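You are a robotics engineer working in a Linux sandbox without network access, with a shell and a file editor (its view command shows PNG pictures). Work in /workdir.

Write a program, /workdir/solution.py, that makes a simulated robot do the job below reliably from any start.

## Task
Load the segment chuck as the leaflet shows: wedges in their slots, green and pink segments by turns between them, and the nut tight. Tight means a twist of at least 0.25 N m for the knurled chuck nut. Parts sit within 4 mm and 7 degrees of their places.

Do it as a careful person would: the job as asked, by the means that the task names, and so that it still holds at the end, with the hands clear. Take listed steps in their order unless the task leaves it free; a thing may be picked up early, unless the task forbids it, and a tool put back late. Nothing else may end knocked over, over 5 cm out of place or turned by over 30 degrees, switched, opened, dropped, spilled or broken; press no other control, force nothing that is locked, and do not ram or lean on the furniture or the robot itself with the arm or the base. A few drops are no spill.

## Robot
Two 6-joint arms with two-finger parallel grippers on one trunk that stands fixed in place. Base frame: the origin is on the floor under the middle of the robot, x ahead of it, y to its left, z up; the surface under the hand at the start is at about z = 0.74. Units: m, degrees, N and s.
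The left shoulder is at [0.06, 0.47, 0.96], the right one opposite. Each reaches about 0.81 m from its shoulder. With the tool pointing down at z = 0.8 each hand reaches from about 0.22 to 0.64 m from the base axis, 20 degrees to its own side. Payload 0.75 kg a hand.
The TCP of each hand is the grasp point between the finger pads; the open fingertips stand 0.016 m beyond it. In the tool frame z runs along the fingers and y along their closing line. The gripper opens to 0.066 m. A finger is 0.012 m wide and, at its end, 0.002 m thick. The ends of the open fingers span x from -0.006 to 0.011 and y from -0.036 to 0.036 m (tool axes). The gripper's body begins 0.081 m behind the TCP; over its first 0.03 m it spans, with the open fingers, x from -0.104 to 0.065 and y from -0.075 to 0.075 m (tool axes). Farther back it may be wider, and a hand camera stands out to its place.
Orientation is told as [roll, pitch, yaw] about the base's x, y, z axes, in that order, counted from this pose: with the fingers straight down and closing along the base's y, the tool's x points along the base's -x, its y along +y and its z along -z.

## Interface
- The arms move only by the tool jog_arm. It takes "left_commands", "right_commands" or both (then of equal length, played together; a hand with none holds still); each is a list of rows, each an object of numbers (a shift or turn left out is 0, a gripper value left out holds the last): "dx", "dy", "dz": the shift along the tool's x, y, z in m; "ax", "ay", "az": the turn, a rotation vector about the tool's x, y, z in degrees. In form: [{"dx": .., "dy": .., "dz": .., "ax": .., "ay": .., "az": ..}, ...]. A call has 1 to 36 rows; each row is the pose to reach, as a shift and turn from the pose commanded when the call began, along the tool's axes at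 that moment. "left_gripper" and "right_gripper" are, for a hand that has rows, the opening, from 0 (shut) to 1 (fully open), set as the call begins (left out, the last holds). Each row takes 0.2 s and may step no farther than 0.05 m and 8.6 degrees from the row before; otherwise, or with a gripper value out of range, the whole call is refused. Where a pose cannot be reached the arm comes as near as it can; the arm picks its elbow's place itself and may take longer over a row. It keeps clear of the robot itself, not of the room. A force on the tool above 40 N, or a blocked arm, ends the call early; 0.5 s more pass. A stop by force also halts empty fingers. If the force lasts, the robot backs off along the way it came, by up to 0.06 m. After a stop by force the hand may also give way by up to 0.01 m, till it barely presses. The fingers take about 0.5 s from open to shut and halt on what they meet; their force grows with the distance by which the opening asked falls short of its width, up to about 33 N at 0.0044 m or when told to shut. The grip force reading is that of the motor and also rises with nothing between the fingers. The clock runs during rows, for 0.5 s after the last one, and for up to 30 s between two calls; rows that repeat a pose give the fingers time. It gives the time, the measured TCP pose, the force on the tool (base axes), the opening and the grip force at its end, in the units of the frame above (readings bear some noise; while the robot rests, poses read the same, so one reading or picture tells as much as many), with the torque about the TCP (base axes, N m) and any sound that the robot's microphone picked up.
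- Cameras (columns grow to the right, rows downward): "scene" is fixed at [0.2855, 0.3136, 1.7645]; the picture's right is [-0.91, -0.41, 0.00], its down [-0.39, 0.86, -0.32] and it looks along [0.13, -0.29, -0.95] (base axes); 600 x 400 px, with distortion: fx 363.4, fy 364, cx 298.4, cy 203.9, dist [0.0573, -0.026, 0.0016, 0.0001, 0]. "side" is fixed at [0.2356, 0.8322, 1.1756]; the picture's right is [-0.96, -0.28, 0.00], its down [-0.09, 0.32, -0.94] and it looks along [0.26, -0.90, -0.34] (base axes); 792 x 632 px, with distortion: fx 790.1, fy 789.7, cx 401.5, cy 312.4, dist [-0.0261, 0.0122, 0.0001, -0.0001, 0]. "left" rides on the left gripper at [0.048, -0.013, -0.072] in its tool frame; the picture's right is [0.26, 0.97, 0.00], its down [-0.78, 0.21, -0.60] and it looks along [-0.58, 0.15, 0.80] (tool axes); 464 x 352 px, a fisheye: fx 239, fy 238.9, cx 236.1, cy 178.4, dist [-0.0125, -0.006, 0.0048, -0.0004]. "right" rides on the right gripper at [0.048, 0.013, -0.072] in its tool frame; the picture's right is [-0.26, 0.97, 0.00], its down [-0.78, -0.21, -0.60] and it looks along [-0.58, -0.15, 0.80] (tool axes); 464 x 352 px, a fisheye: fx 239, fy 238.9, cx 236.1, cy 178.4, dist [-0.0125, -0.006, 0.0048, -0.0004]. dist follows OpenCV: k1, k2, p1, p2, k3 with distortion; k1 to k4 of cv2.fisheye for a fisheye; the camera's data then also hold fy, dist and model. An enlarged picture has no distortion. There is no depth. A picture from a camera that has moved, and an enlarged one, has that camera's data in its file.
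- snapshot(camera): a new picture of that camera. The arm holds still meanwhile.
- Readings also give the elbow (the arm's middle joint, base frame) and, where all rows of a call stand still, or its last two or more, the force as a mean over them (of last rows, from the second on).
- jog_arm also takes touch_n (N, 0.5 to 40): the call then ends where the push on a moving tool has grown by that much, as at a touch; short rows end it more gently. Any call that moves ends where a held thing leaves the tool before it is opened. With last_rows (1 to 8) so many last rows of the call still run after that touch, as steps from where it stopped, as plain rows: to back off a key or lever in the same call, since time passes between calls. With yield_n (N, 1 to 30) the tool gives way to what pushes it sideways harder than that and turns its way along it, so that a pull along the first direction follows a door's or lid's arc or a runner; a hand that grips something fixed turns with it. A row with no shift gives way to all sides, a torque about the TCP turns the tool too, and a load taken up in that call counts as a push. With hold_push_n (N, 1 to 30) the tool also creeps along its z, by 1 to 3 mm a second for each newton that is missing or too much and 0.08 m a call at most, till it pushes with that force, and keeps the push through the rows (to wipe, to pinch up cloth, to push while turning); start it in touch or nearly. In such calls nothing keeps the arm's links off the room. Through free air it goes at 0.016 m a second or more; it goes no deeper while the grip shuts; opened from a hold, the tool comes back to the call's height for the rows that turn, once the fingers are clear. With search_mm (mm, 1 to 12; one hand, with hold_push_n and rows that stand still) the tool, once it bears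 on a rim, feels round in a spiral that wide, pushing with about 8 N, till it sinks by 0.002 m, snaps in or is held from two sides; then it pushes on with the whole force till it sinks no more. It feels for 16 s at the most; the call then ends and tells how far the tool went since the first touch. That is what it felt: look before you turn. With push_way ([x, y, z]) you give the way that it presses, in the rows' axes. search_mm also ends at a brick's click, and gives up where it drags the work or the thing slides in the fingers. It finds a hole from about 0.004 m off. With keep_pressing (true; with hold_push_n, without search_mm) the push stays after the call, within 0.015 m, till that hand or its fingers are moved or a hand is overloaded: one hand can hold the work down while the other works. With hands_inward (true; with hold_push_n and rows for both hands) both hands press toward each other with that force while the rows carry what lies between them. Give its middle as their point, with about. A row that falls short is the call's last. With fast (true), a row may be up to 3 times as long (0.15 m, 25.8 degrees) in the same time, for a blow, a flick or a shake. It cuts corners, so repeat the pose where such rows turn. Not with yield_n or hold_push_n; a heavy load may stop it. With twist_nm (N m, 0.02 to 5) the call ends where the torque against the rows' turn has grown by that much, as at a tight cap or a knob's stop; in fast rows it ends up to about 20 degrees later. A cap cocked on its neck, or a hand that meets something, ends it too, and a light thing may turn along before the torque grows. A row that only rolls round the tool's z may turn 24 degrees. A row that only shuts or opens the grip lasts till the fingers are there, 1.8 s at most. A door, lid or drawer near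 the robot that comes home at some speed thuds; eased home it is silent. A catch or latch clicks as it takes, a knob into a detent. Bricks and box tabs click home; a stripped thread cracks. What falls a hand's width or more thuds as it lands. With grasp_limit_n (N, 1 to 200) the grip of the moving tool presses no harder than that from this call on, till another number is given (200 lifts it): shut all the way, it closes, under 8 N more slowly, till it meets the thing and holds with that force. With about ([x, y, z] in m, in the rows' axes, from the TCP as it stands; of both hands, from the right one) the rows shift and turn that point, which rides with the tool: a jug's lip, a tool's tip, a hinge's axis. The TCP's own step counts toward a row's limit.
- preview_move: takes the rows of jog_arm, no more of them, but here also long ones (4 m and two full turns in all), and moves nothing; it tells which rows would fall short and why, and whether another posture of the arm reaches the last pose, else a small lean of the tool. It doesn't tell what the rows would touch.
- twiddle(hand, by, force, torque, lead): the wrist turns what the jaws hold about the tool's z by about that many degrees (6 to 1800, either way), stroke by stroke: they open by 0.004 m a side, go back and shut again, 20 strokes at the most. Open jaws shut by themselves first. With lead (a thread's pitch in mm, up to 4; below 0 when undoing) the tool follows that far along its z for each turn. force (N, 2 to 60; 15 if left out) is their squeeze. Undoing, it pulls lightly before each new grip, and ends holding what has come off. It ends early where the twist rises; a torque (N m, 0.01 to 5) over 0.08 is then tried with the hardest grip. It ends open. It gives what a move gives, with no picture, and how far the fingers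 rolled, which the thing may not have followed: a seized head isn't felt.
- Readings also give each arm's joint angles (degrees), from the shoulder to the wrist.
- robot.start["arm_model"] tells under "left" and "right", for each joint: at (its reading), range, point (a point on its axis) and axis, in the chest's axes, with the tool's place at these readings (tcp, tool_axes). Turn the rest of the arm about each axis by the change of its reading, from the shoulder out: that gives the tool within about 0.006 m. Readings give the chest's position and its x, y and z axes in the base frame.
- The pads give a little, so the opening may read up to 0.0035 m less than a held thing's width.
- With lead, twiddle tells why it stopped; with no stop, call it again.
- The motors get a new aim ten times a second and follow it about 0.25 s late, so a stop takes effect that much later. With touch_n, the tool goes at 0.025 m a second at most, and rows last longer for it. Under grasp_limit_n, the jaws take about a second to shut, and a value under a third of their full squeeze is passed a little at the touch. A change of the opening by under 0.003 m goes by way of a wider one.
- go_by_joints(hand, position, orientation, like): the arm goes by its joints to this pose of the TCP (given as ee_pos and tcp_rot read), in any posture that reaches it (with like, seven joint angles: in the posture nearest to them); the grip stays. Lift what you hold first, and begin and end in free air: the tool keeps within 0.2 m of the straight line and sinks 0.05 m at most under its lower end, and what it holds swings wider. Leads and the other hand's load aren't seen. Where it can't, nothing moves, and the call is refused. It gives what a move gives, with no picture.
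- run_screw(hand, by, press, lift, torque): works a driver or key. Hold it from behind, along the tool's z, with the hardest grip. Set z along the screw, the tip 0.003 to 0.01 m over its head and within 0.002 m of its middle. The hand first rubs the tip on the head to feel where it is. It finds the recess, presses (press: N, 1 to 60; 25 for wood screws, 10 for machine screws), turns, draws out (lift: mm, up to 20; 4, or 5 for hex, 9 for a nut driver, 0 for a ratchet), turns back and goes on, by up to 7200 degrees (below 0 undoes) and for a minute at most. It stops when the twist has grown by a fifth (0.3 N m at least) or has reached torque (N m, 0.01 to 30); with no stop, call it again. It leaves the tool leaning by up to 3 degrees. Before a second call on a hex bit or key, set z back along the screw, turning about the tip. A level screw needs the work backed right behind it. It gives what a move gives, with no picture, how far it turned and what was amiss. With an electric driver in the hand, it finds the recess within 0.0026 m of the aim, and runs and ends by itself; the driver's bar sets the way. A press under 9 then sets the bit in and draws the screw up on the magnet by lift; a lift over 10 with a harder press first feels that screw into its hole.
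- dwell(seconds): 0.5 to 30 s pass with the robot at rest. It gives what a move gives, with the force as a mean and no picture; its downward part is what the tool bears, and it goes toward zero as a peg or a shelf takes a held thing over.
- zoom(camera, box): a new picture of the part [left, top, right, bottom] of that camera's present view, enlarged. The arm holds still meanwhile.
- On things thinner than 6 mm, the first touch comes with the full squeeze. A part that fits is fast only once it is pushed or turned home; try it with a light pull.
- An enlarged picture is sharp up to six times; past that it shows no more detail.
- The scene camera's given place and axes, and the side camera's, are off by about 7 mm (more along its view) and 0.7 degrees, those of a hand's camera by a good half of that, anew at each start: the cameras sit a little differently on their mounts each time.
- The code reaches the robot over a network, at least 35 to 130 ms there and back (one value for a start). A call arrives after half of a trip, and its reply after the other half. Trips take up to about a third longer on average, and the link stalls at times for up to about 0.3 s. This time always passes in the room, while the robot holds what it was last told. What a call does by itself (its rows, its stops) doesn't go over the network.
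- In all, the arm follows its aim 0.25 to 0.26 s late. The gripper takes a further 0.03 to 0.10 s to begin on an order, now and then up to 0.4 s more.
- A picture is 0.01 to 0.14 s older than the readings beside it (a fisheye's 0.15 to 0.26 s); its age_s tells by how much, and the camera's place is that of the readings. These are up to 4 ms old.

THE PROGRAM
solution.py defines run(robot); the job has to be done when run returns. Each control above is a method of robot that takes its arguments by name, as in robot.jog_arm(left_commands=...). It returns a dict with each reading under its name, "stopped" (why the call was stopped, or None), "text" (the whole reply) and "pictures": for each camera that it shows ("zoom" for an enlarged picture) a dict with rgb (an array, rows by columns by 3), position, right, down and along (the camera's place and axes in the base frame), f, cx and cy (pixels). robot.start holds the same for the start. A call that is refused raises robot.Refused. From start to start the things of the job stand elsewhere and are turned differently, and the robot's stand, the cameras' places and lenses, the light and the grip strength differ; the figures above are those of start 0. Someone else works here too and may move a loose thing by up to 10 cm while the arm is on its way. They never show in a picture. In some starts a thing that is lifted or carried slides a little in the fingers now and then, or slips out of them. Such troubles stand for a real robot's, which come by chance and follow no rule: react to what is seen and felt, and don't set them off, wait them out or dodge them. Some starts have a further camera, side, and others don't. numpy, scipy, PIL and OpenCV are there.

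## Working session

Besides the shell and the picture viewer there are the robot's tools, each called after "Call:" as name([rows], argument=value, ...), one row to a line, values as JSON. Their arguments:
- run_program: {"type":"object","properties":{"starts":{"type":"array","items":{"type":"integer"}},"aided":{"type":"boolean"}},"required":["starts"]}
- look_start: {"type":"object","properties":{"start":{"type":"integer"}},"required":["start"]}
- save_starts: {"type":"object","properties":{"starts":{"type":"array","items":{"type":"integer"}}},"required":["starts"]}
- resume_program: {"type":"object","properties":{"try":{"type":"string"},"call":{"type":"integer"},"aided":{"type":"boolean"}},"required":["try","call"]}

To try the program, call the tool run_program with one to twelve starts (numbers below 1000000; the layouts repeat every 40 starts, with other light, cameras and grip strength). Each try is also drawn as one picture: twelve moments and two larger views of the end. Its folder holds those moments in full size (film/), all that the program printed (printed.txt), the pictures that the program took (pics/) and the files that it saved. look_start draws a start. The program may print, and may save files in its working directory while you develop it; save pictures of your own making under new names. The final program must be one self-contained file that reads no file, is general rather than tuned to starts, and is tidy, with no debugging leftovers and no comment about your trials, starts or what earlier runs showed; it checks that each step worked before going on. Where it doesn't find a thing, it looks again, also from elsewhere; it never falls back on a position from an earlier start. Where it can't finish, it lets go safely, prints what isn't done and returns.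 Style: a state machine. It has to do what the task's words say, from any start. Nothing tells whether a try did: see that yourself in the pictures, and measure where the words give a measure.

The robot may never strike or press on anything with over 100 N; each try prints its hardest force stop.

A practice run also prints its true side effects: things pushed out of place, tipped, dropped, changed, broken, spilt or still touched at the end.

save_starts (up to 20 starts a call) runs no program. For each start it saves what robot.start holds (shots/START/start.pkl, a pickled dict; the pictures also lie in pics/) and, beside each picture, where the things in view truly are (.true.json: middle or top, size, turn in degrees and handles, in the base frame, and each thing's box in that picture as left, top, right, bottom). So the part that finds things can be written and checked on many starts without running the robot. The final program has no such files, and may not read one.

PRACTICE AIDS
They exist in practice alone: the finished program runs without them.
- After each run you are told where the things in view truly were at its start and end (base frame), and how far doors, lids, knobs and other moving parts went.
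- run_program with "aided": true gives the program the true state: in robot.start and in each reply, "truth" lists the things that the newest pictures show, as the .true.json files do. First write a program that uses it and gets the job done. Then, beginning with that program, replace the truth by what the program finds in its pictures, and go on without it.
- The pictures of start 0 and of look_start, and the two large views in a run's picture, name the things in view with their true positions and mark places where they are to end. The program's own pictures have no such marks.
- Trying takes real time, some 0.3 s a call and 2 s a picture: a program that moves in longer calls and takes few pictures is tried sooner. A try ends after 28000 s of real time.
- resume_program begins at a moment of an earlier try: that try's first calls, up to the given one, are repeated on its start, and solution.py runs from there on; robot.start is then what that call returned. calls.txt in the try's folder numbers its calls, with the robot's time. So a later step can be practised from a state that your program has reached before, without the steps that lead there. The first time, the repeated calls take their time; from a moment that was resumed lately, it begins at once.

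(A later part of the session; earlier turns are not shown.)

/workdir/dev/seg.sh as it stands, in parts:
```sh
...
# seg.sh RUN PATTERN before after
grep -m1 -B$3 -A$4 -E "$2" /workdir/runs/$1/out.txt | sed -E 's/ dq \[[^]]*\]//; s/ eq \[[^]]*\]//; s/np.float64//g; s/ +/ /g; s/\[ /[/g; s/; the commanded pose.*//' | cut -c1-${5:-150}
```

Call:
run_program(starts=[336,337,338,339,340,341,342,343,344,345,346,347], aided=true)

```text
start 336: the program ran to its end; ended at 1868 s after 1172 calls; force stops 0; side effects: none; picture: runs/035_start336/film.png
truly, at the start (base frame, m): chuck body middle [0.398, 0.029, 0.787], turned 177.0 degrees; brass wedge middle [0.553, -0.148, 0.755], turned -5.0 degrees; coarse grinding segment middle [0.549, 0.212, 0.782], turned 180.0 degrees; brass wedge middle [0.538, -0.198, 0.755], turned -169.0 degrees; fine grinding segment middle [0.47, 0.204, 0.782], turned 175.0 degrees; brass wedge middle [0.635, -0.288, 0.755], turned -180.0 degrees; coarse grinding segment middle [0.592, 0.36, 0.782], turned -128.0 degrees; brass wedge middle [0.478, -0.134, 0.755], turned 9.0 degrees; fine grinding segment middle [0.494, 0.3, 0.782], turned 160.0 degrees; brass wedge middle [0.552, -0.087, 0.755], turned -97.0 degrees; coarse grinding segment middle [0.542, 0.48, 0.782], turned -148.0 degrees; brass wedge middle [0.449, -0.222, 0.755], turned 88.0 degrees; fine grinding segment middle [0.529, 0.383, 0.782], turned 178.0 degrees; clamp plate middle [0.37, 0.408, 0.753], turned -150.0 degrees; thrust collar middle [0.404, -0.14, 0.744], turned 64.0 degrees; knurled chuck nut middle [0.438, -0.312, 0.749], turned 113.0 degrees
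truly, at the end (base frame, m): chuck body middle [0.351, -0.024, 0.787], turned 176.0 degrees; brass wedge middle [0.323, 0.034, 0.771], turned 116.0 degrees; coarse grinding segment middle [0.345, -0.101, 0.798], turned -94.0 degrees; brass wedge middle [0.288, -0.02, 0.771], turned 177.0 degrees; fine grinding segment middle [0.282, -0.059, 0.798], turned -155.0 degrees; brass wedge middle [0.316, -0.077, 0.771], turned -124.0 degrees; coarse grinding segment middle [0.286, 0.019, 0.798], turned 147.0 degrees; brass wedge middle [0.415, -0.028, 0.771], turned -5.0 degrees; fine grinding segment middle [0.358, 0.053, 0.798], turned 85.0 degrees; brass wedge middle [0.379, -0.081, 0.777], turned -64.0 degrees; coarse grinding segment middle [0.421, 0.009, 0.798], turned 26.0 degrees; brass wedge middle [0.388, 0.029, 0.771], turned 56.0 degrees; fine grinding segment middle [0.415, -0.067, 0.798], turned -34.0 degrees; clamp plate middle [0.384, 0.251, 0.753], turned 165.0 degrees; thrust collar middle [0.404, -0.14, 0.744], turned 64.0 degrees; knurled chuck nut middle [0.438, -0.312, 0.749], turned 113.0 degrees
does not show as it should.; Not done: 2 wedge not in place, 1 plate not in place, 1 collar not in place, 1 nut not in; END pgpgpg [1.6 1. ] BAD wedge:6mm/14 plate:281mm/0 collar:146mm/0 nut:312mm/0;

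start 337: the program ran to its end; ended at 890 s after 523 calls; force stops 0; side effects: none; picture: runs/035_start337/film.png
truly, at the start (base frame, m): chuck body middle [0.367, -0.099, 0.787], turned -137.0 degrees; brass wedge middle [0.552, -0.196, 0.755], turned -14.0 degrees; coarse grinding segment middle [0.521, 0.1, 0.782], turned 150.0 degrees; brass wedge middle [0.537, -0.382, 0.755], turned -21.0 degrees; fine grinding segment middle [0.416, 0.095, 0.782], turned -146.0 degrees; brass wedge middle [0.537, -0.447, 0.755], turned 31.0 degrees; coarse grinding segment middle [0.605, 0.082, 0.782], turned 163.0 degrees; brass wedge middle [0.418, -0.288, 0.755], turned 38.0 degrees; fine grinding segment middle [0.463, 0.205, 0.782], turned -160.0 degrees; brass wedge middle [0.335, -0.363, 0.755], turned 4.0 degrees; coarse grinding segment middle [0.584, 0.29, 0.782], turned -174.0 degrees; brass wedge middle [0.46, -0.469, 0.755], turned 11.0 degrees; fine grinding segment middle [0.449, 0.314, 0.782], turned 151.0 degrees; clamp plate middle [0.289, 0.205, 0.753], turned -80.0 degrees; thrust collar middle [0.501, -0.542, 0.744], turned 171.0 degrees; knurled chuck nut middle [0.453, -0.389, 0.749], turned 84.0 degrees
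truly, at the end (base frame, m): chuck body middle [0.361, -0.043, 0.787], turned -138.0 degrees; brass wedge middle [0.409, 0.0, 0.771], turned 42.0 degrees; coarse grinding segment middle [0.286, -0.06, 0.798], turned -168.0 degrees; brass wedge middle [0.422, -0.063, 0.771], turned -18.0 degrees; fine grinding segment middle [0.31, 0.014, 0.798], turned 132.0 degrees; brass wedge middle [0.314, -0.086, 0.771], turned -137.0 degrees; coarse grinding segment middle [0.414, -0.1, 0.798], turned -48.0 degrees; brass wedge middle [0.348, 0.02, 0.771], turned 103.0 degrees; fine grinding segment middle [0.339, -0.117, 0.798], turned -107.0 degrees; brass wedge middle [0.3, -0.024, 0.771], turned 163.0 degrees; coarse grinding segment middle [0.385, 0.03, 0.798], turned 72.0 degrees; brass wedge middle [0.376, -0.105, 0.771], turned -77.0 degrees; fine grinding segment middle [0.437, -0.028, 0.798], turned 13.0 degrees; clamp plate middle [0.362, -0.043, 0.799], turned 27.0 degrees; thrust collar middle [0.362, -0.042, 0.816], turned 152.0 degrees; knurled chuck nut middle [0.361, -0.043, 0.83], turned 147.0 degrees
Done: the nut is tight at 0.44 N m.; END pgpgpg [2. 1.] ok;

start 338: the program ran to its end; ended at 1079 s after 681 calls; force stops 0; side effects: none; picture: runs/035_start338/film.png
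truly, at the start (base frame, m): chuck body middle [0.495, 0.026, 0.787], turned -84.0 degrees; brass wedge middle [0.632, -0.154, 0.755], turned -5.0 degrees; coarse grinding segment middle [0.618, 0.188, 0.782], turned 179.0 degrees; brass wedge middle [0.621, -0.258, 0.755], turned -61.0 degrees; fine grinding segment middle [0.568, 0.198, 0.782], turned -168.0 degrees; brass wedge middle [0.74, -0.299, 0.755], turned -36.0 degrees; coarse grinding segment middle [0.612, 0.309, 0.782], turned -165.0 degrees; brass wedge middle [0.473, -0.202, 0.755], turned -21.0 degrees; fine grinding segment middle [0.514, 0.302, 0.782], turned 179.0 degrees; brass wedge middle [0.397, -0.158, 0.755], turned -19.0 degrees; coarse grinding segment middle [0.64, 0.404, 0.782], turned -39.0 degrees; brass wedge middle [0.506, -0.371, 0.755], turned 131.0 degrees; fine grinding segment middle [0.544, 0.41, 0.782], turned 159.0 degrees; clamp plate middle [0.4, 0.308, 0.753], turned 139.0 degrees; thrust collar middle [0.365, -0.229, 0.744], turned 166.0 degrees; knurled chuck nut middle [0.496, -0.279, 0.749], turned 75.0 degrees
truly, at the end (base frame, m): chuck body middle [0.392, -0.03, 0.787], turned -89.0 degrees; brass wedge middle [0.447, 0.003, 0.771], turned 31.0 degrees; coarse grinding segment middle [0.47, -0.028, 0.798], turned 1.0 degrees; brass wedge middle [0.449, -0.06, 0.771], turned -28.0 degrees; fine grinding segment middle [0.433, -0.095, 0.798], turned -59.0 degrees; brass wedge middle [0.391, 0.035, 0.771], turned 91.0 degrees; coarse grinding segment middle [0.352, 0.036, 0.798], turned 121.0 degrees; brass wedge middle [0.338, -0.063, 0.771], turned -148.0 degrees; fine grinding segment middle [0.315, -0.033, 0.798], turned -179.0 degrees; brass wedge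 middle [0.394, -0.093, 0.771], turned -88.0 degrees; coarse grinding segment middle [0.356, -0.098, 0.798], turned -118.0 degrees; brass wedge middle [0.336, 0.002, 0.771], turned 151.0 degrees; fine grinding segment middle [0.43, 0.037, 0.798], turned 62.0 degrees; clamp plate middle [0.392, -0.03, 0.799], turned 176.0 degrees; thrust collar middle [0.392, -0.029, 0.816], turned -91.0 degrees; knurled chuck nut middle [0.392, -0.03, 0.83], turned -178.0 degrees
Done: the nut is tight at 0.44 N m.; END pgpgpg [1.8 1. ] ok;

start 339: the program ran to its end; ended at 906 s after 529 calls; force stops 0; side effects: none; picture: runs/035_start339/film.png
truly, at the start (base frame, m): chuck body middle [0.4, -0.047, 0.787], turned -110.0 degrees; brass wedge middle [0.553, -0.227, 0.755], turned -31.0 degrees; coarse grinding segment middle [0.566, 0.059, 0.782], turned 172.0 degrees; brass wedge middle [0.637, -0.329, 0.755], turned -26.0 degrees; fine grinding segment middle [0.483, 0.146, 0.782], turned -173.0 degrees; brass wedge middle [0.456, -0.458, 0.755], turned -18.0 degrees; coarse grinding segment middle [0.633, 0.24, 0.782], turned -121.0 degrees; brass wedge middle [0.369, -0.221, 0.755], turned 24.0 degrees; fine grinding segment middle [0.422, 0.129, 0.782], turned 179.0 degrees; brass wedge middle [0.444, -0.312, 0.755], turned -3.0 degrees; coarse grinding segment middle [0.534, 0.342, 0.782], turned -154.0 degrees; brass wedge middle [0.494, -0.388, 0.755], turned 22.0 degrees; fine grinding segment middle [0.464, 0.321, 0.782], turned 176.0 degrees; clamp plate middle [0.355, 0.286, 0.753], turned -140.0 degrees; thrust collar middle [0.716, -0.393, 0.744], turned -89.0 degrees; knurled chuck nut middle [0.332, -0.313, 0.749], turned 82.0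 degrees
truly, at the end (base frame, m): chuck body middle [0.357, -0.013, 0.787], turned -109.0 degrees; brass wedge middle [0.379, 0.047, 0.771], turned 70.0 degrees; coarse grinding segment middle [0.43, -0.037, 0.798], turned -20.0 degrees; brass wedge middle [0.42, -0.001, 0.771], turned 10.0 degrees; fine grinding segment middle [0.285, 0.012, 0.798], turned 161.0 degrees; brass wedge middle [0.294, -0.025, 0.771], turned -169.0 degrees; coarse grinding segment middle [0.299, -0.065, 0.798], turned -139.0 degrees; brass wedge middle [0.399, -0.061, 0.771], turned -49.0 degrees; fine grinding segment middle [0.372, -0.088, 0.798], turned -79.0 degrees; brass wedge middle [0.336, -0.074, 0.771], turned -109.0 degrees; coarse grinding segment middle [0.344, 0.062, 0.798], turned 100.0 degrees; brass wedge middle [0.315, 0.036, 0.771], turned 131.0 degrees; fine grinding segment middle [0.416, 0.037, 0.798], turned 40.0 degrees; clamp plate middle [0.357, -0.014, 0.799], turned 97.0 degrees; thrust collar middle [0.357, -0.012, 0.816], turned -23.0 degrees; knurled chuck nut middle [0.357, -0.013, 0.83], turned -21.0 degrees
Done: the nut is tight at 0.42 N m.; END pgpgpg [2.1 1. ] ok;

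start 340: the program ran to its end; ended at 1020 s after 598 calls; force stops 0; side effects: none; picture: runs/035_start340/film.png
truly, at the start (base frame, m): chuck body middle [0.4, -0.096, 0.787], turned -173.0 degrees; brass wedge middle [0.538, -0.28, 0.755], turned -22.0 degrees; coarse grinding segment middle [0.562, 0.104, 0.782], turned 32.0 degrees; brass wedge middle [0.479, -0.374, 0.755], turned 22.0 degrees; fine grinding segment middle [0.352, 0.12, 0.782], turned 174.0 degrees; brass wedge middle [0.544, -0.458, 0.755], turned -5.0 degrees; coarse grinding segment middle [0.522, 0.185, 0.782], turned -122.0 degrees; brass wedge middle [0.452, -0.304, 0.755], turned 49.0 degrees; fine grinding segment middle [0.444, 0.19, 0.782], turned -166.0 degrees; brass wedge middle [0.296, -0.296, 0.755], turned 7.0 degrees; coarse grinding segment middle [0.517, 0.264, 0.782], turned 176.0 degrees; brass wedge middle [0.439, -0.476, 0.755], turned -30.0 degrees; fine grinding segment middle [0.447, 0.312, 0.782], turned 158.0 degrees; clamp plate middle [0.31, 0.264, 0.753], turned 33.0 degrees; thrust collar middle [0.596, -0.367, 0.744], turned 23.0 degrees; knurled chuck nut middle [0.332, -0.401, 0.749], turned 73.0 degrees
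truly, at the end (base frame, m): chuck body middle [0.352, -0.034, 0.787], turned -173.0 degrees; brass wedge middle [0.416, -0.027, 0.771], turned 7.0 degrees; coarse grinding segment middle [0.423, -0.065, 0.798], turned -23.0 degrees; brass wedge middle [0.327, -0.093, 0.771], turned -113.0 degrees; fine grinding segment middle [0.361, -0.111, 0.798], turned -83.0 degrees; brass wedge middle [0.377, 0.025, 0.771], turned 67.0 degrees; coarse grinding segment middle [0.291, -0.082, 0.798], turned -143.0 degrees; brass wedge middle [0.314, 0.017, 0.771], turned 128.0 degrees; fine grinding segment middle [0.281, -0.005, 0.798], turned 158.0 degrees; brass wedge middle [0.391, -0.084, 0.771], turned -53.0 degrees; coarse grinding segment middle [0.342, 0.042, 0.798], turned 98.0 degrees; brass wedge middle [0.289, -0.042, 0.771], turned -172.0 degrees; fine grinding segment middle [0.415, 0.011, 0.798], turned 37.0 degrees; clamp plate middle [0.352, -0.035, 0.799], turned 118.0 degrees; thrust collar middle [0.352, -0.034, 0.816], turned 80.0 degrees; knurled chuck nut middle [0.352, -0.034, 0.83], turned 107.0 degrees
Trouble: the wedge does not show as it should.; Trouble: the left arm stopped in row 13 (left hand): the held thing left the tool; the com; Done: the nut is tight at 0.44 N m.; END gpgpgp [2. 1.] ok;

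start 341: the program ran to its end; ended at 842 s after 526 calls; force stops 0; side effects: none; picture: runs/035_start341/film.png
truly, at the start (base frame, m): chuck body middle [0.444, -0.088, 0.787], turned 111.0 degrees; brass wedge middle [0.559, -0.294, 0.755], turned 58.0 degrees; coarse grinding segment middle [0.621, 0.052, 0.782], turned -168.0 degrees; brass wedge middle [0.636, -0.348, 0.755], turned -143.0 degrees; fine grinding segment middle [0.479, 0.101, 0.782], turned -176.0 degrees; brass wedge middle [0.59, -0.478, 0.755], turned -1.0 degrees; coarse grinding segment middle [0.592, 0.16, 0.782], turned -171.0 degrees; brass wedge middle [0.455, -0.284, 0.755], turned 10.0 degrees; fine grinding segment middle [0.535, 0.195, 0.782], turned 168.0 degrees; brass wedge middle [0.462, -0.366, 0.755], turned 7.0 degrees; coarse grinding segment middle [0.609, 0.245, 0.782], turned -91.0 degrees; brass wedge middle [0.492, -0.426, 0.755], turned -29.0 degrees; fine grinding segment middle [0.34, 0.296, 0.782], turned 154.0 degrees; clamp plate middle [0.365, 0.148, 0.753], turned 28.0 degrees; thrust collar middle [0.358, -0.523, 0.744], turned 54.0 degrees; knurled chuck nut middle [0.31, -0.359, 0.749], turned -164.0 degrees
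truly, at the end (base frame, m): chuck body middle [0.359, -0.028, 0.787], turned 112.0 degrees; brass wedge middle [0.422, -0.037, 0.771], turned -9.0 degrees; coarse grinding segment middle [0.42, -0.075, 0.798], turned -38.0 degrees; brass wedge middle [0.383, -0.086, 0.771], turned -68.0 degrees; fine grinding segment middle [0.297, 0.018, 0.798], turned 142.0 degrees; brass wedge middle [0.399, 0.023, 0.771], turned 52.0 degrees; coarse grinding segment middle [0.288, -0.058, 0.798], turned -158.0 degrees; brass wedge middle [0.335, 0.031, 0.771], turned 112.0 degrees; fine grinding segment middle [0.349, -0.105, 0.798], turned -97.0 degrees; brass wedge middle [0.295, -0.02, 0.771], turned 172.0 degrees; coarse grinding segment middle [0.37, 0.048, 0.798], turned 82.0 degrees; brass wedge middle [0.32, -0.079, 0.771], turned -128.0 degrees; fine grinding segment middle [0.431, 0.0, 0.798], turned 21.0 degrees; clamp plate middle [0.358, -0.029, 0.799], turned 72.0 degrees; thrust collar middle [0.359, -0.028, 0.816], turned -30.0 degrees; knurled chuck nut middle [0.359, -0.028, 0.83], turned 46.0 degrees
Done: the nut is tight at 0.48 N m.; END pgpgpg [1.9 1. ] ok;

start 342: the program ran to its end; ended at 1052 s after 624 calls; force stops 0; side effects: none; picture: runs/035_start342/film.png
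truly, at the start (base frame, m): chuck body middle [0.456, -0.005, 0.787], turned -28.0 degrees; brass wedge middle [0.642, -0.165, 0.755], turned 121.0 degrees; coarse grinding segment middle [0.529, 0.181, 0.782], turned -174.0 degrees; brass wedge middle [0.623, -0.277, 0.755], turned 33.0 degrees; fine grinding segment middle [0.451, 0.191, 0.782], turned -167.0 degrees; brass wedge middle [0.504, -0.4, 0.755], turned -16.0 degrees; coarse grinding segment middle [0.545, 0.263, 0.782], turned 39.0 degrees; brass wedge middle [0.471, -0.201, 0.755], turned -7.0 degrees; fine grinding segment middle [0.485, 0.278, 0.782], turned -179.0 degrees; brass wedge middle [0.56, -0.296, 0.755], turned 94.0 degrees; coarse grinding segment middle [0.687, 0.387, 0.782], turned -177.0 degrees; brass wedge middle [0.473, -0.338, 0.755], turned 21.0 degrees; fine grinding segment middle [0.485, 0.406, 0.782], turned -144.0 degrees; clamp plate middle [0.358, 0.405, 0.753], turned -31.0 degrees; thrust collar middle [0.321, -0.283, 0.744], turned -131.0 degrees; knurled chuck nut middle [0.386, -0.2, 0.749], turned 84.0 degrees
truly, at the end (base frame, m): chuck body middle [0.358, -0.016, 0.787], turned -28.0 degrees; brass wedge middle [0.357, 0.048, 0.771], turned 91.0 degrees; coarse grinding segment middle [0.321, -0.084, 0.798], turned -119.0 degrees; brass wedge middle [0.412, 0.018, 0.771], turned 31.0 degrees; fine grinding segment middle [0.281, -0.019, 0.798], turned -179.0 degrees; brass wedge middle [0.301, 0.014, 0.771], turned 152.0 degrees; coarse grinding segment middle [0.435, -0.014, 0.798], turned 2.0 degrees; brass wedge middle [0.415, -0.046, 0.771], turned -28.0 degrees; fine grinding segment middle [0.395, 0.051, 0.798], turned 61.0 degrees; brass wedge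 middle [0.359, -0.08, 0.771], turned -89.0 degrees; coarse grinding segment middle [0.317, 0.049, 0.798], turned 122.0 degrees; brass wedge middle [0.304, -0.05, 0.771], turned -148.0 degrees; fine grinding segment middle [0.399, -0.081, 0.798], turned -58.0 degrees; clamp plate middle [0.358, -0.017, 0.799], turned -166.0 degrees; thrust collar middle [0.358, -0.016, 0.816], turned 33.0 degrees; knurled chuck nut middle [0.358, -0.016, 0.83], turned -79.0 degrees
Done: the nut is tight at 0.42 N m.; END gpgpgp [1.6 1. ] ok;

start 343: the program ran to its end; ended at 960 s after 584 calls; force stops 0; side effects: none; picture: runs/035_start343/film.png
truly, at the start (base frame, m): chuck body middle [0.546, -0.061, 0.787], turned -84.0 degrees; brass wedge middle [0.603, -0.256, 0.755], turned -27.0 degrees; coarse grinding segment middle [0.661, 0.132, 0.782], turned 178.0 degrees; brass wedge middle [0.678, -0.269, 0.755], turned 2.0 degrees; fine grinding segment middle [0.496, 0.148, 0.782], turned 151.0 degrees; brass wedge middle [0.64, -0.438, 0.755], turned 14.0 degrees; coarse grinding segment middle [0.566, 0.211, 0.782], turned 166.0 degrees; brass wedge middle [0.393, -0.224, 0.755], turned 14.0 degrees; fine grinding segment middle [0.501, 0.235, 0.782], turned 178.0 degrees; brass wedge middle [0.501, -0.335, 0.755], turned -45.0 degrees; coarse grinding segment middle [0.682, 0.269, 0.782], turned -159.0 degrees; brass wedge middle [0.605, -0.344, 0.755], turned -34.0 degrees; fine grinding segment middle [0.567, 0.344, 0.782], turned 86.0 degrees; clamp plate middle [0.35, 0.182, 0.753], turned 38.0 degrees; thrust collar middle [0.692, -0.17, 0.744], turned -16.0 degrees; knurled chuck nut middle [0.381, -0.332, 0.749], turned 99.0 degrees
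truly, at the end (base frame, m): chuck body middle [0.385, -0.03, 0.787], turned -83.0 degrees; brass wedge middle [0.378, 0.033, 0.771], turned 98.0 degrees; coarse grinding segment middle [0.462, -0.021, 0.798], turned 7.0 degrees; brass wedge middle [0.436, 0.008, 0.771], turned 37.0 degrees; fine grinding segment middle [0.433, -0.091, 0.798], turned -53.0 degrees; brass wedge middle [0.445, -0.055, 0.771], turned -23.0 degrees; coarse grinding segment middle [0.339, 0.031, 0.798], turned 127.0 degrees; brass wedge middle [0.394, -0.093, 0.771], turned -83.0 degrees; fine grinding segment middle [0.31, -0.041, 0.798], turned -173.0 degrees; brass wedge middle [0.335, -0.069, 0.771], turned -142.0 degrees; coarse grinding segment middle [0.356, -0.102, 0.798], turned -113.0 degrees; brass wedge middle [0.327, -0.005, 0.771], turned 157.0 degrees; fine grinding segment middle [0.416, 0.041, 0.798], turned 67.0 degrees; clamp plate middle [0.386, -0.031, 0.799], turned 109.0 degrees; thrust collar middle [0.386, -0.03, 0.816], turned -26.0 degrees; knurled chuck nut middle [0.385, -0.03, 0.83], turned 12.0 degrees
Done: the nut is tight at 0.42 N m.; END pgpgpg [2.5 1. ] ok;

start 344: the program ran to its end; ended at 1072 s after 653 calls; force stops 0; side effects: none; picture: runs/035_start344/film.png
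truly, at the start (base frame, m): chuck body middle [0.436, -0.047, 0.787], turned -94.0 degrees; brass wedge middle [0.537, -0.242, 0.755], turned -40.0 degrees; coarse grinding segment middle [0.529, 0.171, 0.782], turned 179.0 degrees; brass wedge middle [0.571, -0.308, 0.755], turned -7.0 degrees; fine grinding segment middle [0.444, 0.13, 0.782], turned 160.0 degrees; brass wedge middle [0.555, -0.426, 0.755], turned 36.0 degrees; coarse grinding segment middle [0.645, 0.218, 0.782], turned 92.0 degrees; brass wedge middle [0.375, -0.223, 0.755], turned -88.0 degrees; fine grinding segment middle [0.437, 0.224, 0.782], turned 166.0 degrees; brass wedge middle [0.455, -0.271, 0.755], turned 58.0 degrees; coarse grinding segment middle [0.55, 0.263, 0.782], turned -161.0 degrees; brass wedge middle [0.472, -0.38, 0.755], turned 20.0 degrees; fine grinding segment middle [0.476, 0.364, 0.782], turned -162.0 degrees; clamp plate middle [0.29, 0.193, 0.753], turned -123.0 degrees; thrust collar middle [0.343, -0.287, 0.744], turned -16.0 degrees; knurled chuck nut middle [0.356, -0.362, 0.749], turned 101.0 degrees
truly, at the end (base frame, m): chuck body middle [0.362, -0.003, 0.787], turned -92.0 degrees; brass wedge middle [0.418, 0.027, 0.771], turned 28.0 degrees; coarse grinding segment middle [0.322, -0.07, 0.798], turned -122.0 degrees; brass wedge middle [0.308, 0.031, 0.771], turned 148.0 degrees; fine grinding segment middle [0.285, -0.002, 0.798], turned 178.0 degrees; brass wedge middle [0.416, -0.037, 0.771], turned -31.0 degrees; coarse grinding segment middle [0.439, -0.006, 0.798], turned -2.0 degrees; brass wedge middle [0.365, 0.061, 0.771], turned 88.0 degrees; fine grinding segment middle [0.403, 0.062, 0.798], turned 58.0 degrees; brass wedge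 middle [0.36, -0.068, 0.771], turned -91.0 degrees; coarse grinding segment middle [0.327, 0.066, 0.798], turned 118.0 degrees; brass wedge middle [0.306, -0.033, 0.771], turned -151.0 degrees; fine grinding segment middle [0.398, -0.071, 0.798], turned -62.0 degrees; clamp plate middle [0.362, -0.004, 0.799], turned 144.0 degrees; thrust collar middle [0.362, -0.003, 0.816], turned -129.0 degrees; knurled chuck nut middle [0.362, -0.003, 0.83], turned -57.0 degrees
Trouble: the right arm stopped in row 28 (right hand): the held thing left the tool; the c; Done: the nut is tight at 0.35 N m.; END pgpgpg [1.8 1. ] ok;

start 345: the program ran to its end; ended at 927 s after 563 calls; force stops 0; side effects: none; picture: runs/035_start345/film.png
truly, at the start (base frame, m): chuck body middle [0.419, -0.104, 0.787], turned 131.0 degrees; brass wedge middle [0.576, -0.299, 0.755], turned -16.0 degrees; coarse grinding segment middle [0.634, 0.105, 0.782], turned 156.0 degrees; brass wedge middle [0.568, -0.37, 0.755], turned 36.0 degrees; fine grinding segment middle [0.423, 0.093, 0.782], turned 171.0 degrees; brass wedge middle [0.608, -0.482, 0.755], turned 16.0 degrees; coarse grinding segment middle [0.505, 0.09, 0.782], turned -6.0 degrees; brass wedge middle [0.476, -0.276, 0.755], turned 6.0 degrees; fine grinding segment middle [0.347, 0.092, 0.782], turned 157.0 degrees; brass wedge middle [0.377, -0.335, 0.755], turned 24.0 degrees; coarse grinding segment middle [0.697, 0.243, 0.782], turned 146.0 degrees; brass wedge middle [0.492, -0.473, 0.755], turned 41.0 degrees; fine grinding segment middle [0.555, 0.21, 0.782], turned 179.0 degrees; clamp plate middle [0.388, 0.205, 0.753], turned 88.0 degrees; thrust collar middle [0.33, -0.476, 0.744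], turned -75.0 degrees; knurled chuck nut middle [0.297, -0.386, 0.749], turned 97.0 degrees
truly, at the end (base frame, m): chuck body middle [0.356, -0.048, 0.787], turned 133.0 degrees; brass wedge middle [0.419, -0.034, 0.771], turned 13.0 degrees; coarse grinding segment middle [0.282, -0.026, 0.798], turned 164.0 degrees; brass wedge middle [0.313, -0.001, 0.771], turned 133.0 degrees; fine grinding segment middle [0.339, 0.027, 0.798], turned 103.0 degrees; brass wedge middle [0.375, 0.013, 0.771], turned 72.0 degrees; coarse grinding segment middle [0.414, 0.003, 0.798], turned 43.0 degrees; brass wedge middle [0.4, -0.096, 0.771], turned -47.0 degrees; fine grinding segment middle [0.43, -0.071, 0.798], turned -17.0 degrees; brass wedge middle [0.294, -0.063, 0.771], turned -167.0 degrees; coarse grinding segment middle [0.374, -0.123, 0.798], turned -77.0 degrees; brass wedge middle [0.338, -0.109, 0.771], turned -106.0 degrees; fine grinding segment middle [0.301, -0.102, 0.798], turned -137.0 degrees; clamp plate middle [0.356, -0.049, 0.799], turned 1.0 degrees; thrust collar middle [0.356, -0.048, 0.816], turned 87.0 degrees; knurled chuck nut middle [0.356, -0.048, 0.83], turned -64.0 degrees
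Trouble: the wedge does not show as it should.; Trouble: the fingers did not get round the green.; Done: the nut is tight at 0.46 N m.; END gpgpgp [2.3 1. ] ok;

start 346: the program ran to its end; ended at 1061 s after 646 calls; force stops 0; side effects: none; picture: runs/035_start346/film.png
truly, at the start (base frame, m): chuck body middle [0.552, -0.092, 0.787], turned -70.0 degrees; brass wedge middle [0.591, -0.295, 0.755], turned 124.0 degrees; coarse grinding segment middle [0.571, 0.102, 0.782], turned -155.0 degrees; brass wedge middle [0.613, -0.359, 0.755], turned 3.0 degrees; fine grinding segment middle [0.5, 0.088, 0.782], turned -159.0 degrees; brass wedge middle [0.601, -0.469, 0.755], turned 149.0 degrees; coarse grinding segment middle [0.608, 0.187, 0.782], turned 154.0 degrees; brass wedge middle [0.366, -0.152, 0.755], turned 34.0 degrees; fine grinding segment middle [0.633, 0.09, 0.782], turned 180.0 degrees; brass wedge middle [0.479, -0.364, 0.755], turned 106.0 degrees; coarse grinding segment middle [0.525, 0.221, 0.782], turned -108.0 degrees; brass wedge middle [0.485, -0.472, 0.755], turned 30.0 degrees; fine grinding segment middle [0.576, 0.344, 0.782], turned -180.0 degrees; clamp plate middle [0.371, 0.273, 0.753], turned 137.0 degrees; thrust collar middle [0.335, 0.062, 0.744], turned 10.0 degrees; knurled chuck nut middle [0.383, -0.402, 0.749], turned 113.0 degrees
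truly, at the end (base frame, m): chuck body middle [0.404, -0.052, 0.787], turned -70.0 degrees; brass wedge middle [0.426, -0.112, 0.771], turned -69.0 degrees; coarse grinding segment middle [0.332, -0.08, 0.798], turned -160.0 degrees; brass wedge middle [0.445, -0.003, 0.771], turned 50.0 degrees; fine grinding segment middle [0.344, -0.002, 0.798], turned 140.0 degrees; brass wedge middle [0.363, -0.101, 0.771], turned -129.0 degrees; coarse grinding segment middle [0.463, -0.102, 0.798], turned -40.0 degrees; brass wedge middle [0.341, -0.04, 0.771], turned 170.0 degrees; fine grinding segment middle [0.392, -0.129, 0.798], turned -99.0 degrees; brass wedge middle [0.382, 0.008, 0.771], turned 111.0 degrees; coarse grinding segment middle [0.416, 0.023, 0.798], turned 80.0 degrees; brass wedge middle [0.467, -0.064, 0.771], turned -10.0 degrees; fine grinding segment middle [0.477, -0.027, 0.798], turned 20.0 degrees; clamp plate middle [0.404, -0.053, 0.799], turned -154.0 degrees; thrust collar middle [0.403, -0.053, 0.816], turned 41.0 degrees; knurled chuck nut middle [0.404, -0.052, 0.83], turned -70.0 degrees
he fingers did not get round the green.; Trouble: the fingers did not get round the green.; Trouble: the green does not show as it should.; Done: the nut is tight at 0.46 N m.; END gpgpgp [2. 1.] ok;

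start 347: the program ran to its end; ended at 1020 s after 620 calls; force stops 0; side effects: none; picture: runs/035_start347/film.png
truly, at the start (base frame, m): chuck body middle [0.437, -0.044, 0.787], turned 90.0 degrees; brass wedge middle [0.601, -0.224, 0.755], turned -20.0 degrees; coarse grinding segment middle [0.508, 0.145, 0.782], turned -177.0 degrees; brass wedge middle [0.536, -0.299, 0.755], turned -40.0 degrees; fine grinding segment middle [0.424, 0.126, 0.782], turned 156.0 degrees; brass wedge middle [0.562, -0.393, 0.755], turned 6.0 degrees; coarse grinding segment middle [0.581, 0.133, 0.782], turned -162.0 degrees; brass wedge middle [0.466, -0.196, 0.755], turned 16.0 degrees; fine grinding segment middle [0.424, 0.231, 0.782], turned 155.0 degrees; brass wedge middle [0.343, -0.185, 0.755], turned -91.0 degrees; coarse grinding segment middle [0.545, 0.344, 0.782], turned -37.0 degrees; brass wedge middle [0.455, -0.293, 0.755], turned 18.0 degrees; fine grinding segment middle [0.464, 0.319, 0.782], turned 175.0 degrees; clamp plate middle [0.318, 0.286, 0.753], turned 179.0 degrees; thrust collar middle [0.588, -0.095, 0.744], turned -9.0 degrees; knurled chuck nut middle [0.336, -0.296, 0.749], turned 102.0 degrees
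truly, at the end (base frame, m): chuck body middle [0.358, -0.017, 0.787], turned 95.0 degrees; brass wedge middle [0.41, 0.02, 0.771], turned 35.0 degrees; coarse grinding segment middle [0.313, 0.046, 0.798], turned 124.0 degrees; brass wedge middle [0.416, -0.043, 0.771], turned -24.0 degrees; fine grinding segment middle [0.403, -0.079, 0.798], turned -55.0 degrees; brass wedge middle [0.3, 0.01, 0.771], turned 155.0 degrees; coarse grinding segment middle [0.326, -0.087, 0.798], turned -115.0 degrees; brass wedge middle [0.352, 0.047, 0.771], turned 95.0 degrees; fine grinding segment middle [0.39, 0.052, 0.798], turned 65.0 degrees; brass wedge middle [0.306, -0.054, 0.771], turned -144.0 degrees; coarse grinding segment middle [0.435, -0.01, 0.798], turned 6.0 degrees; brass wedge middle [0.364, -0.08, 0.771], turned -85.0 degrees; fine grinding segment middle [0.281, -0.025, 0.798], turned -175.0 degrees; clamp plate middle [0.358, -0.017, 0.799], turned -27.0 degrees; thrust collar middle [0.358, -0.016, 0.816], turned 21.0 degrees; knurled chuck nut middle [0.358, -0.017, 0.83], turned -59.0 degrees
Trouble: the wedge does not show as it should.; Done: the nut is tight at 0.42 N m.; END gpgpgp [1.6 1. ] ok;
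```

```bash
cd /workdir && cp -r src tmp/src_v10; grep -n -E "^(== (take|set_down|seat|calibrate)|Trouble|EXC|  found|  truth \[|  home|  truth in chuck.*t[1-9])" runs/035_start336/out.txt | sed 's/np.float64//g; s/array//; s/ lost.*//; s/[a-z][a-z](r[^)]* t0) *//g' | cut -c1-175 | awk '/truth in chuck/{if(p==substr($0,index($0,"truth")))next;p=substr($0,index($0,"truth"))}1' | sed -n '1,400p' > tmp/x.txt; n=$(grep -n -m1 -E "Trouble|truth in chuck" tmp/x.txt | cut -d: -f1); sed -n "$((n>4?n-4:1)),$((n+62))p" tmp/x.txt; wc -l tmp/x.txt
```

```text
169:== take t=253.9 c158 ('right', 'wedge', ([ 0.56, -0.07]), ('slot', 5), 'lean', 24, 'w', (0.022), 'cost', (5.8))
178:== seat t=267.2 c167 
189:  home False [-0.6  5.3  8.8  1.   1.   0.1]
202:  home True [-0.2 -0.7  2.2 -0.2  0.2  0.1]
206:  truth in chuck we(r63 a119 z16 t15) 
208:== take t=296.0 c192 ('left', 'green', ([0.6 , 0.38]), ('pocket', 2), 'lean', 8, 'w', (0.026), 'cost', (1.8))
217:== seat t=315.9 c201 
232:  home True [-2.2  1.4  2.   0.2  0.3  0. ]
238:== take t=338.7 c218 ('left', 'green', ([0.55, 0.51]), ('pocket', 0), 'lean', 16, 'w', (0.026), 'cost', (3.0))
246:== seat t=351.1 c226 
259:  home True [ 0.2 -1.2  1.8 -0.5 -0.1  0.1]
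265:== take t=375.9 c242 ('left', 'green', ([0.56, 0.23]), ('pocket', 4), 'lean', 39, 'w', (0.026), 'cost', (12.8))
274:== seat t=388.7 c251 
285:  home True [-0.4  1.2  0.7  0.5 -0.1  0.1]
291:== take t=410.2 c264 ('left', 'pink', ([0.5 , 0.32]), ('pocket', 1), 'lean', 9, 'w', (0.026), 'cost', (1.6))
300:== seat t=424.7 c273 
310:  home True [-1.2 -1.8  2.3 -0.6 -0.  -0.3]
316:== take t=443.9 c285 ('left', 'pink', ([0.48, 0.23]), ('pocket', 3), 'lean', 15, 'w', (0.026), 'cost', (2.5))
324:== seat t=457.2 c293 
335:  home True [ 0.2  1.2  2.2  0.1  0.1 -0.2]
339:  truth in chuck we(r63 a119 z16 t14) 
341:== take t=477.6 c306 ('left', 'pink', ([0.54, 0.41]), None, 'lean', 0, 'w', (0.026), 'cost', (17.8))
350:== set_down t=493.5 c315 
362:== take t=510.0 c325 ('right', 'pink', ([0.33, 0.15]), ('pocket', 5), 'lean', 24, 'w', (0.026), 'cost', (5.6))
372:== seat t=529.4 c335 
385:  home True [ 0.1  0.3  0.8 -0.2 -0.  -0.2]
393:  found 3 [] missing {} hints [] unsure False
398:== take t=554.9 c360 ('left', 'plate', ([0.38, 0.43]), ('plate', 0), 'lean', 7, 'w', (0.038), 'cost', (2.8))
403:Trouble: the plate does not show as it should.
408:  found 3 [] missing {} hints [] unsure False
413:== take t=580.8 c380 ('left', 'plate', ([0.38, 0.34]), ('plate', 0), 'lean', 7, 'w', (0.038), 'cost', (2.8))
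421:== seat t=600.2 c389 
433:  home False [-0.6 -0.4  9.7 -0.3  0.5 -0.2]
444:  home False [-0.6  0.   9.7 -0.1  0.3  0.2]
456:  home False [-0.6  0.   9.6 -0.6  0.8 -0.1]
465:  home False [-0.5  0.6 10.9  0.6  0.5  0.4]
474:  home False [ 0.1 -0.   9.8  0.5 -0.4  0.1]
476:== set_down t=671.3 c438 
487:  found 3 [] missing {} hints [] unsure True
493:  found 0 [] missing {} hints [] unsure True
494:  truth [('wedge', [0.379, -0.081, 0.777], 14)]
497:  truth in chuck we(r64 a120 z16 t14) 
499:== take t=711.2 c463 ('left', 'plate', ([0.39, 0.27]), ('plate', 0), 'lean', 7, 'w', (0.038), 'cost', (2.8))
510:== seat t=735.8 c475 
522:  home False [ 0.  -0.6  9.1 -0.3  0.2  0.2]
532:  home False [ 0.2 -0.3  9.  -0.3 -0.1  0.2]
542:  home False [-0.  -0.5  9.3 -0.1  0.1  0.3]
552:  home False [-0.4 -0.2 10.7 -0.   0.4 -0.2]
561:  home False [0.1 0.1 9.4 0.2 0.1 0.4]
563:== set_down t=802.3 c522 
574:  found 3 [] missing {} hints [] unsure True
580:  found 0 [] missing {} hints [] unsure True
581:  truth [('wedge', [0.379, -0.081, 0.777], 14)]
586:== take t=839.5 c546 ('left', 'plate', ([0.39, 0.27]), ('plate', 0), 'lean', 7, 'w', (0.038), 'cost', (2.8))
597:== seat t=864.4 c558 
609:  home False [ 0.  -1.   9.  -0.   0.1  0. ]
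620:  home False [ 0.1 -0.4  8.8 -0.2  0.1  0.2]
634:  home False [-0.7 -0.7  9.5 -0.9  0.6 -0.1]
643:  home False [-0.2 -0.3  9.2 -0.2 -0.   0.3]
654:  home False [-0.  -0.4  8.9  0.1 -0.1  0.1]
656:== set_down t=937.0 c611 
667:  found 3 [] missing {} hints [] unsure True
673:  found 0 [] missing {} hints [] unsure True
674:  truth [('wedge', [0.379, -0.081, 0.777], 14)]
679:== take t=975.5 c636 ('left', 'plate', ([0.39, 0.27]), ('plate', 0), 'lean', 7, 'w', (0.038), 'cost', (2.8))
688:== seat t=998.2 c646 
699:  home False [-0.1 -0.6  8.9 -0.5 -0.  -0. ]
177 tmp/x.txt
```

```bash
cd /workdir && ls && wc -l src/*.py && ls runs 2>/dev/null | tail -5; ls -d *035* */*035* 2>/dev/null | head
```

```text
dev
pics
runs
shots
solution.py
src
start0
survey.py
survey2.py
tmp
    86 src/a_geom.py
   240 src/b_shapes.py
   212 src/c_view.py
    55 src/d_kin.py
   271 src/e_arm.py
   174 src/f_bench.py
   105 src/g_look.py
   381 src/h_plan.py
   274 src/i_find.py
   462 src/k_job.py
  2260 total
035_start343
035_start344
035_start345
035_start346
035_start347
runs/035_start336
runs/035_start337
runs/035_start338
runs/035_start339
runs/035_start340
runs/035_start341
runs/035_start342
runs/035_start343
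runs/035_start344
runs/035_start345
```

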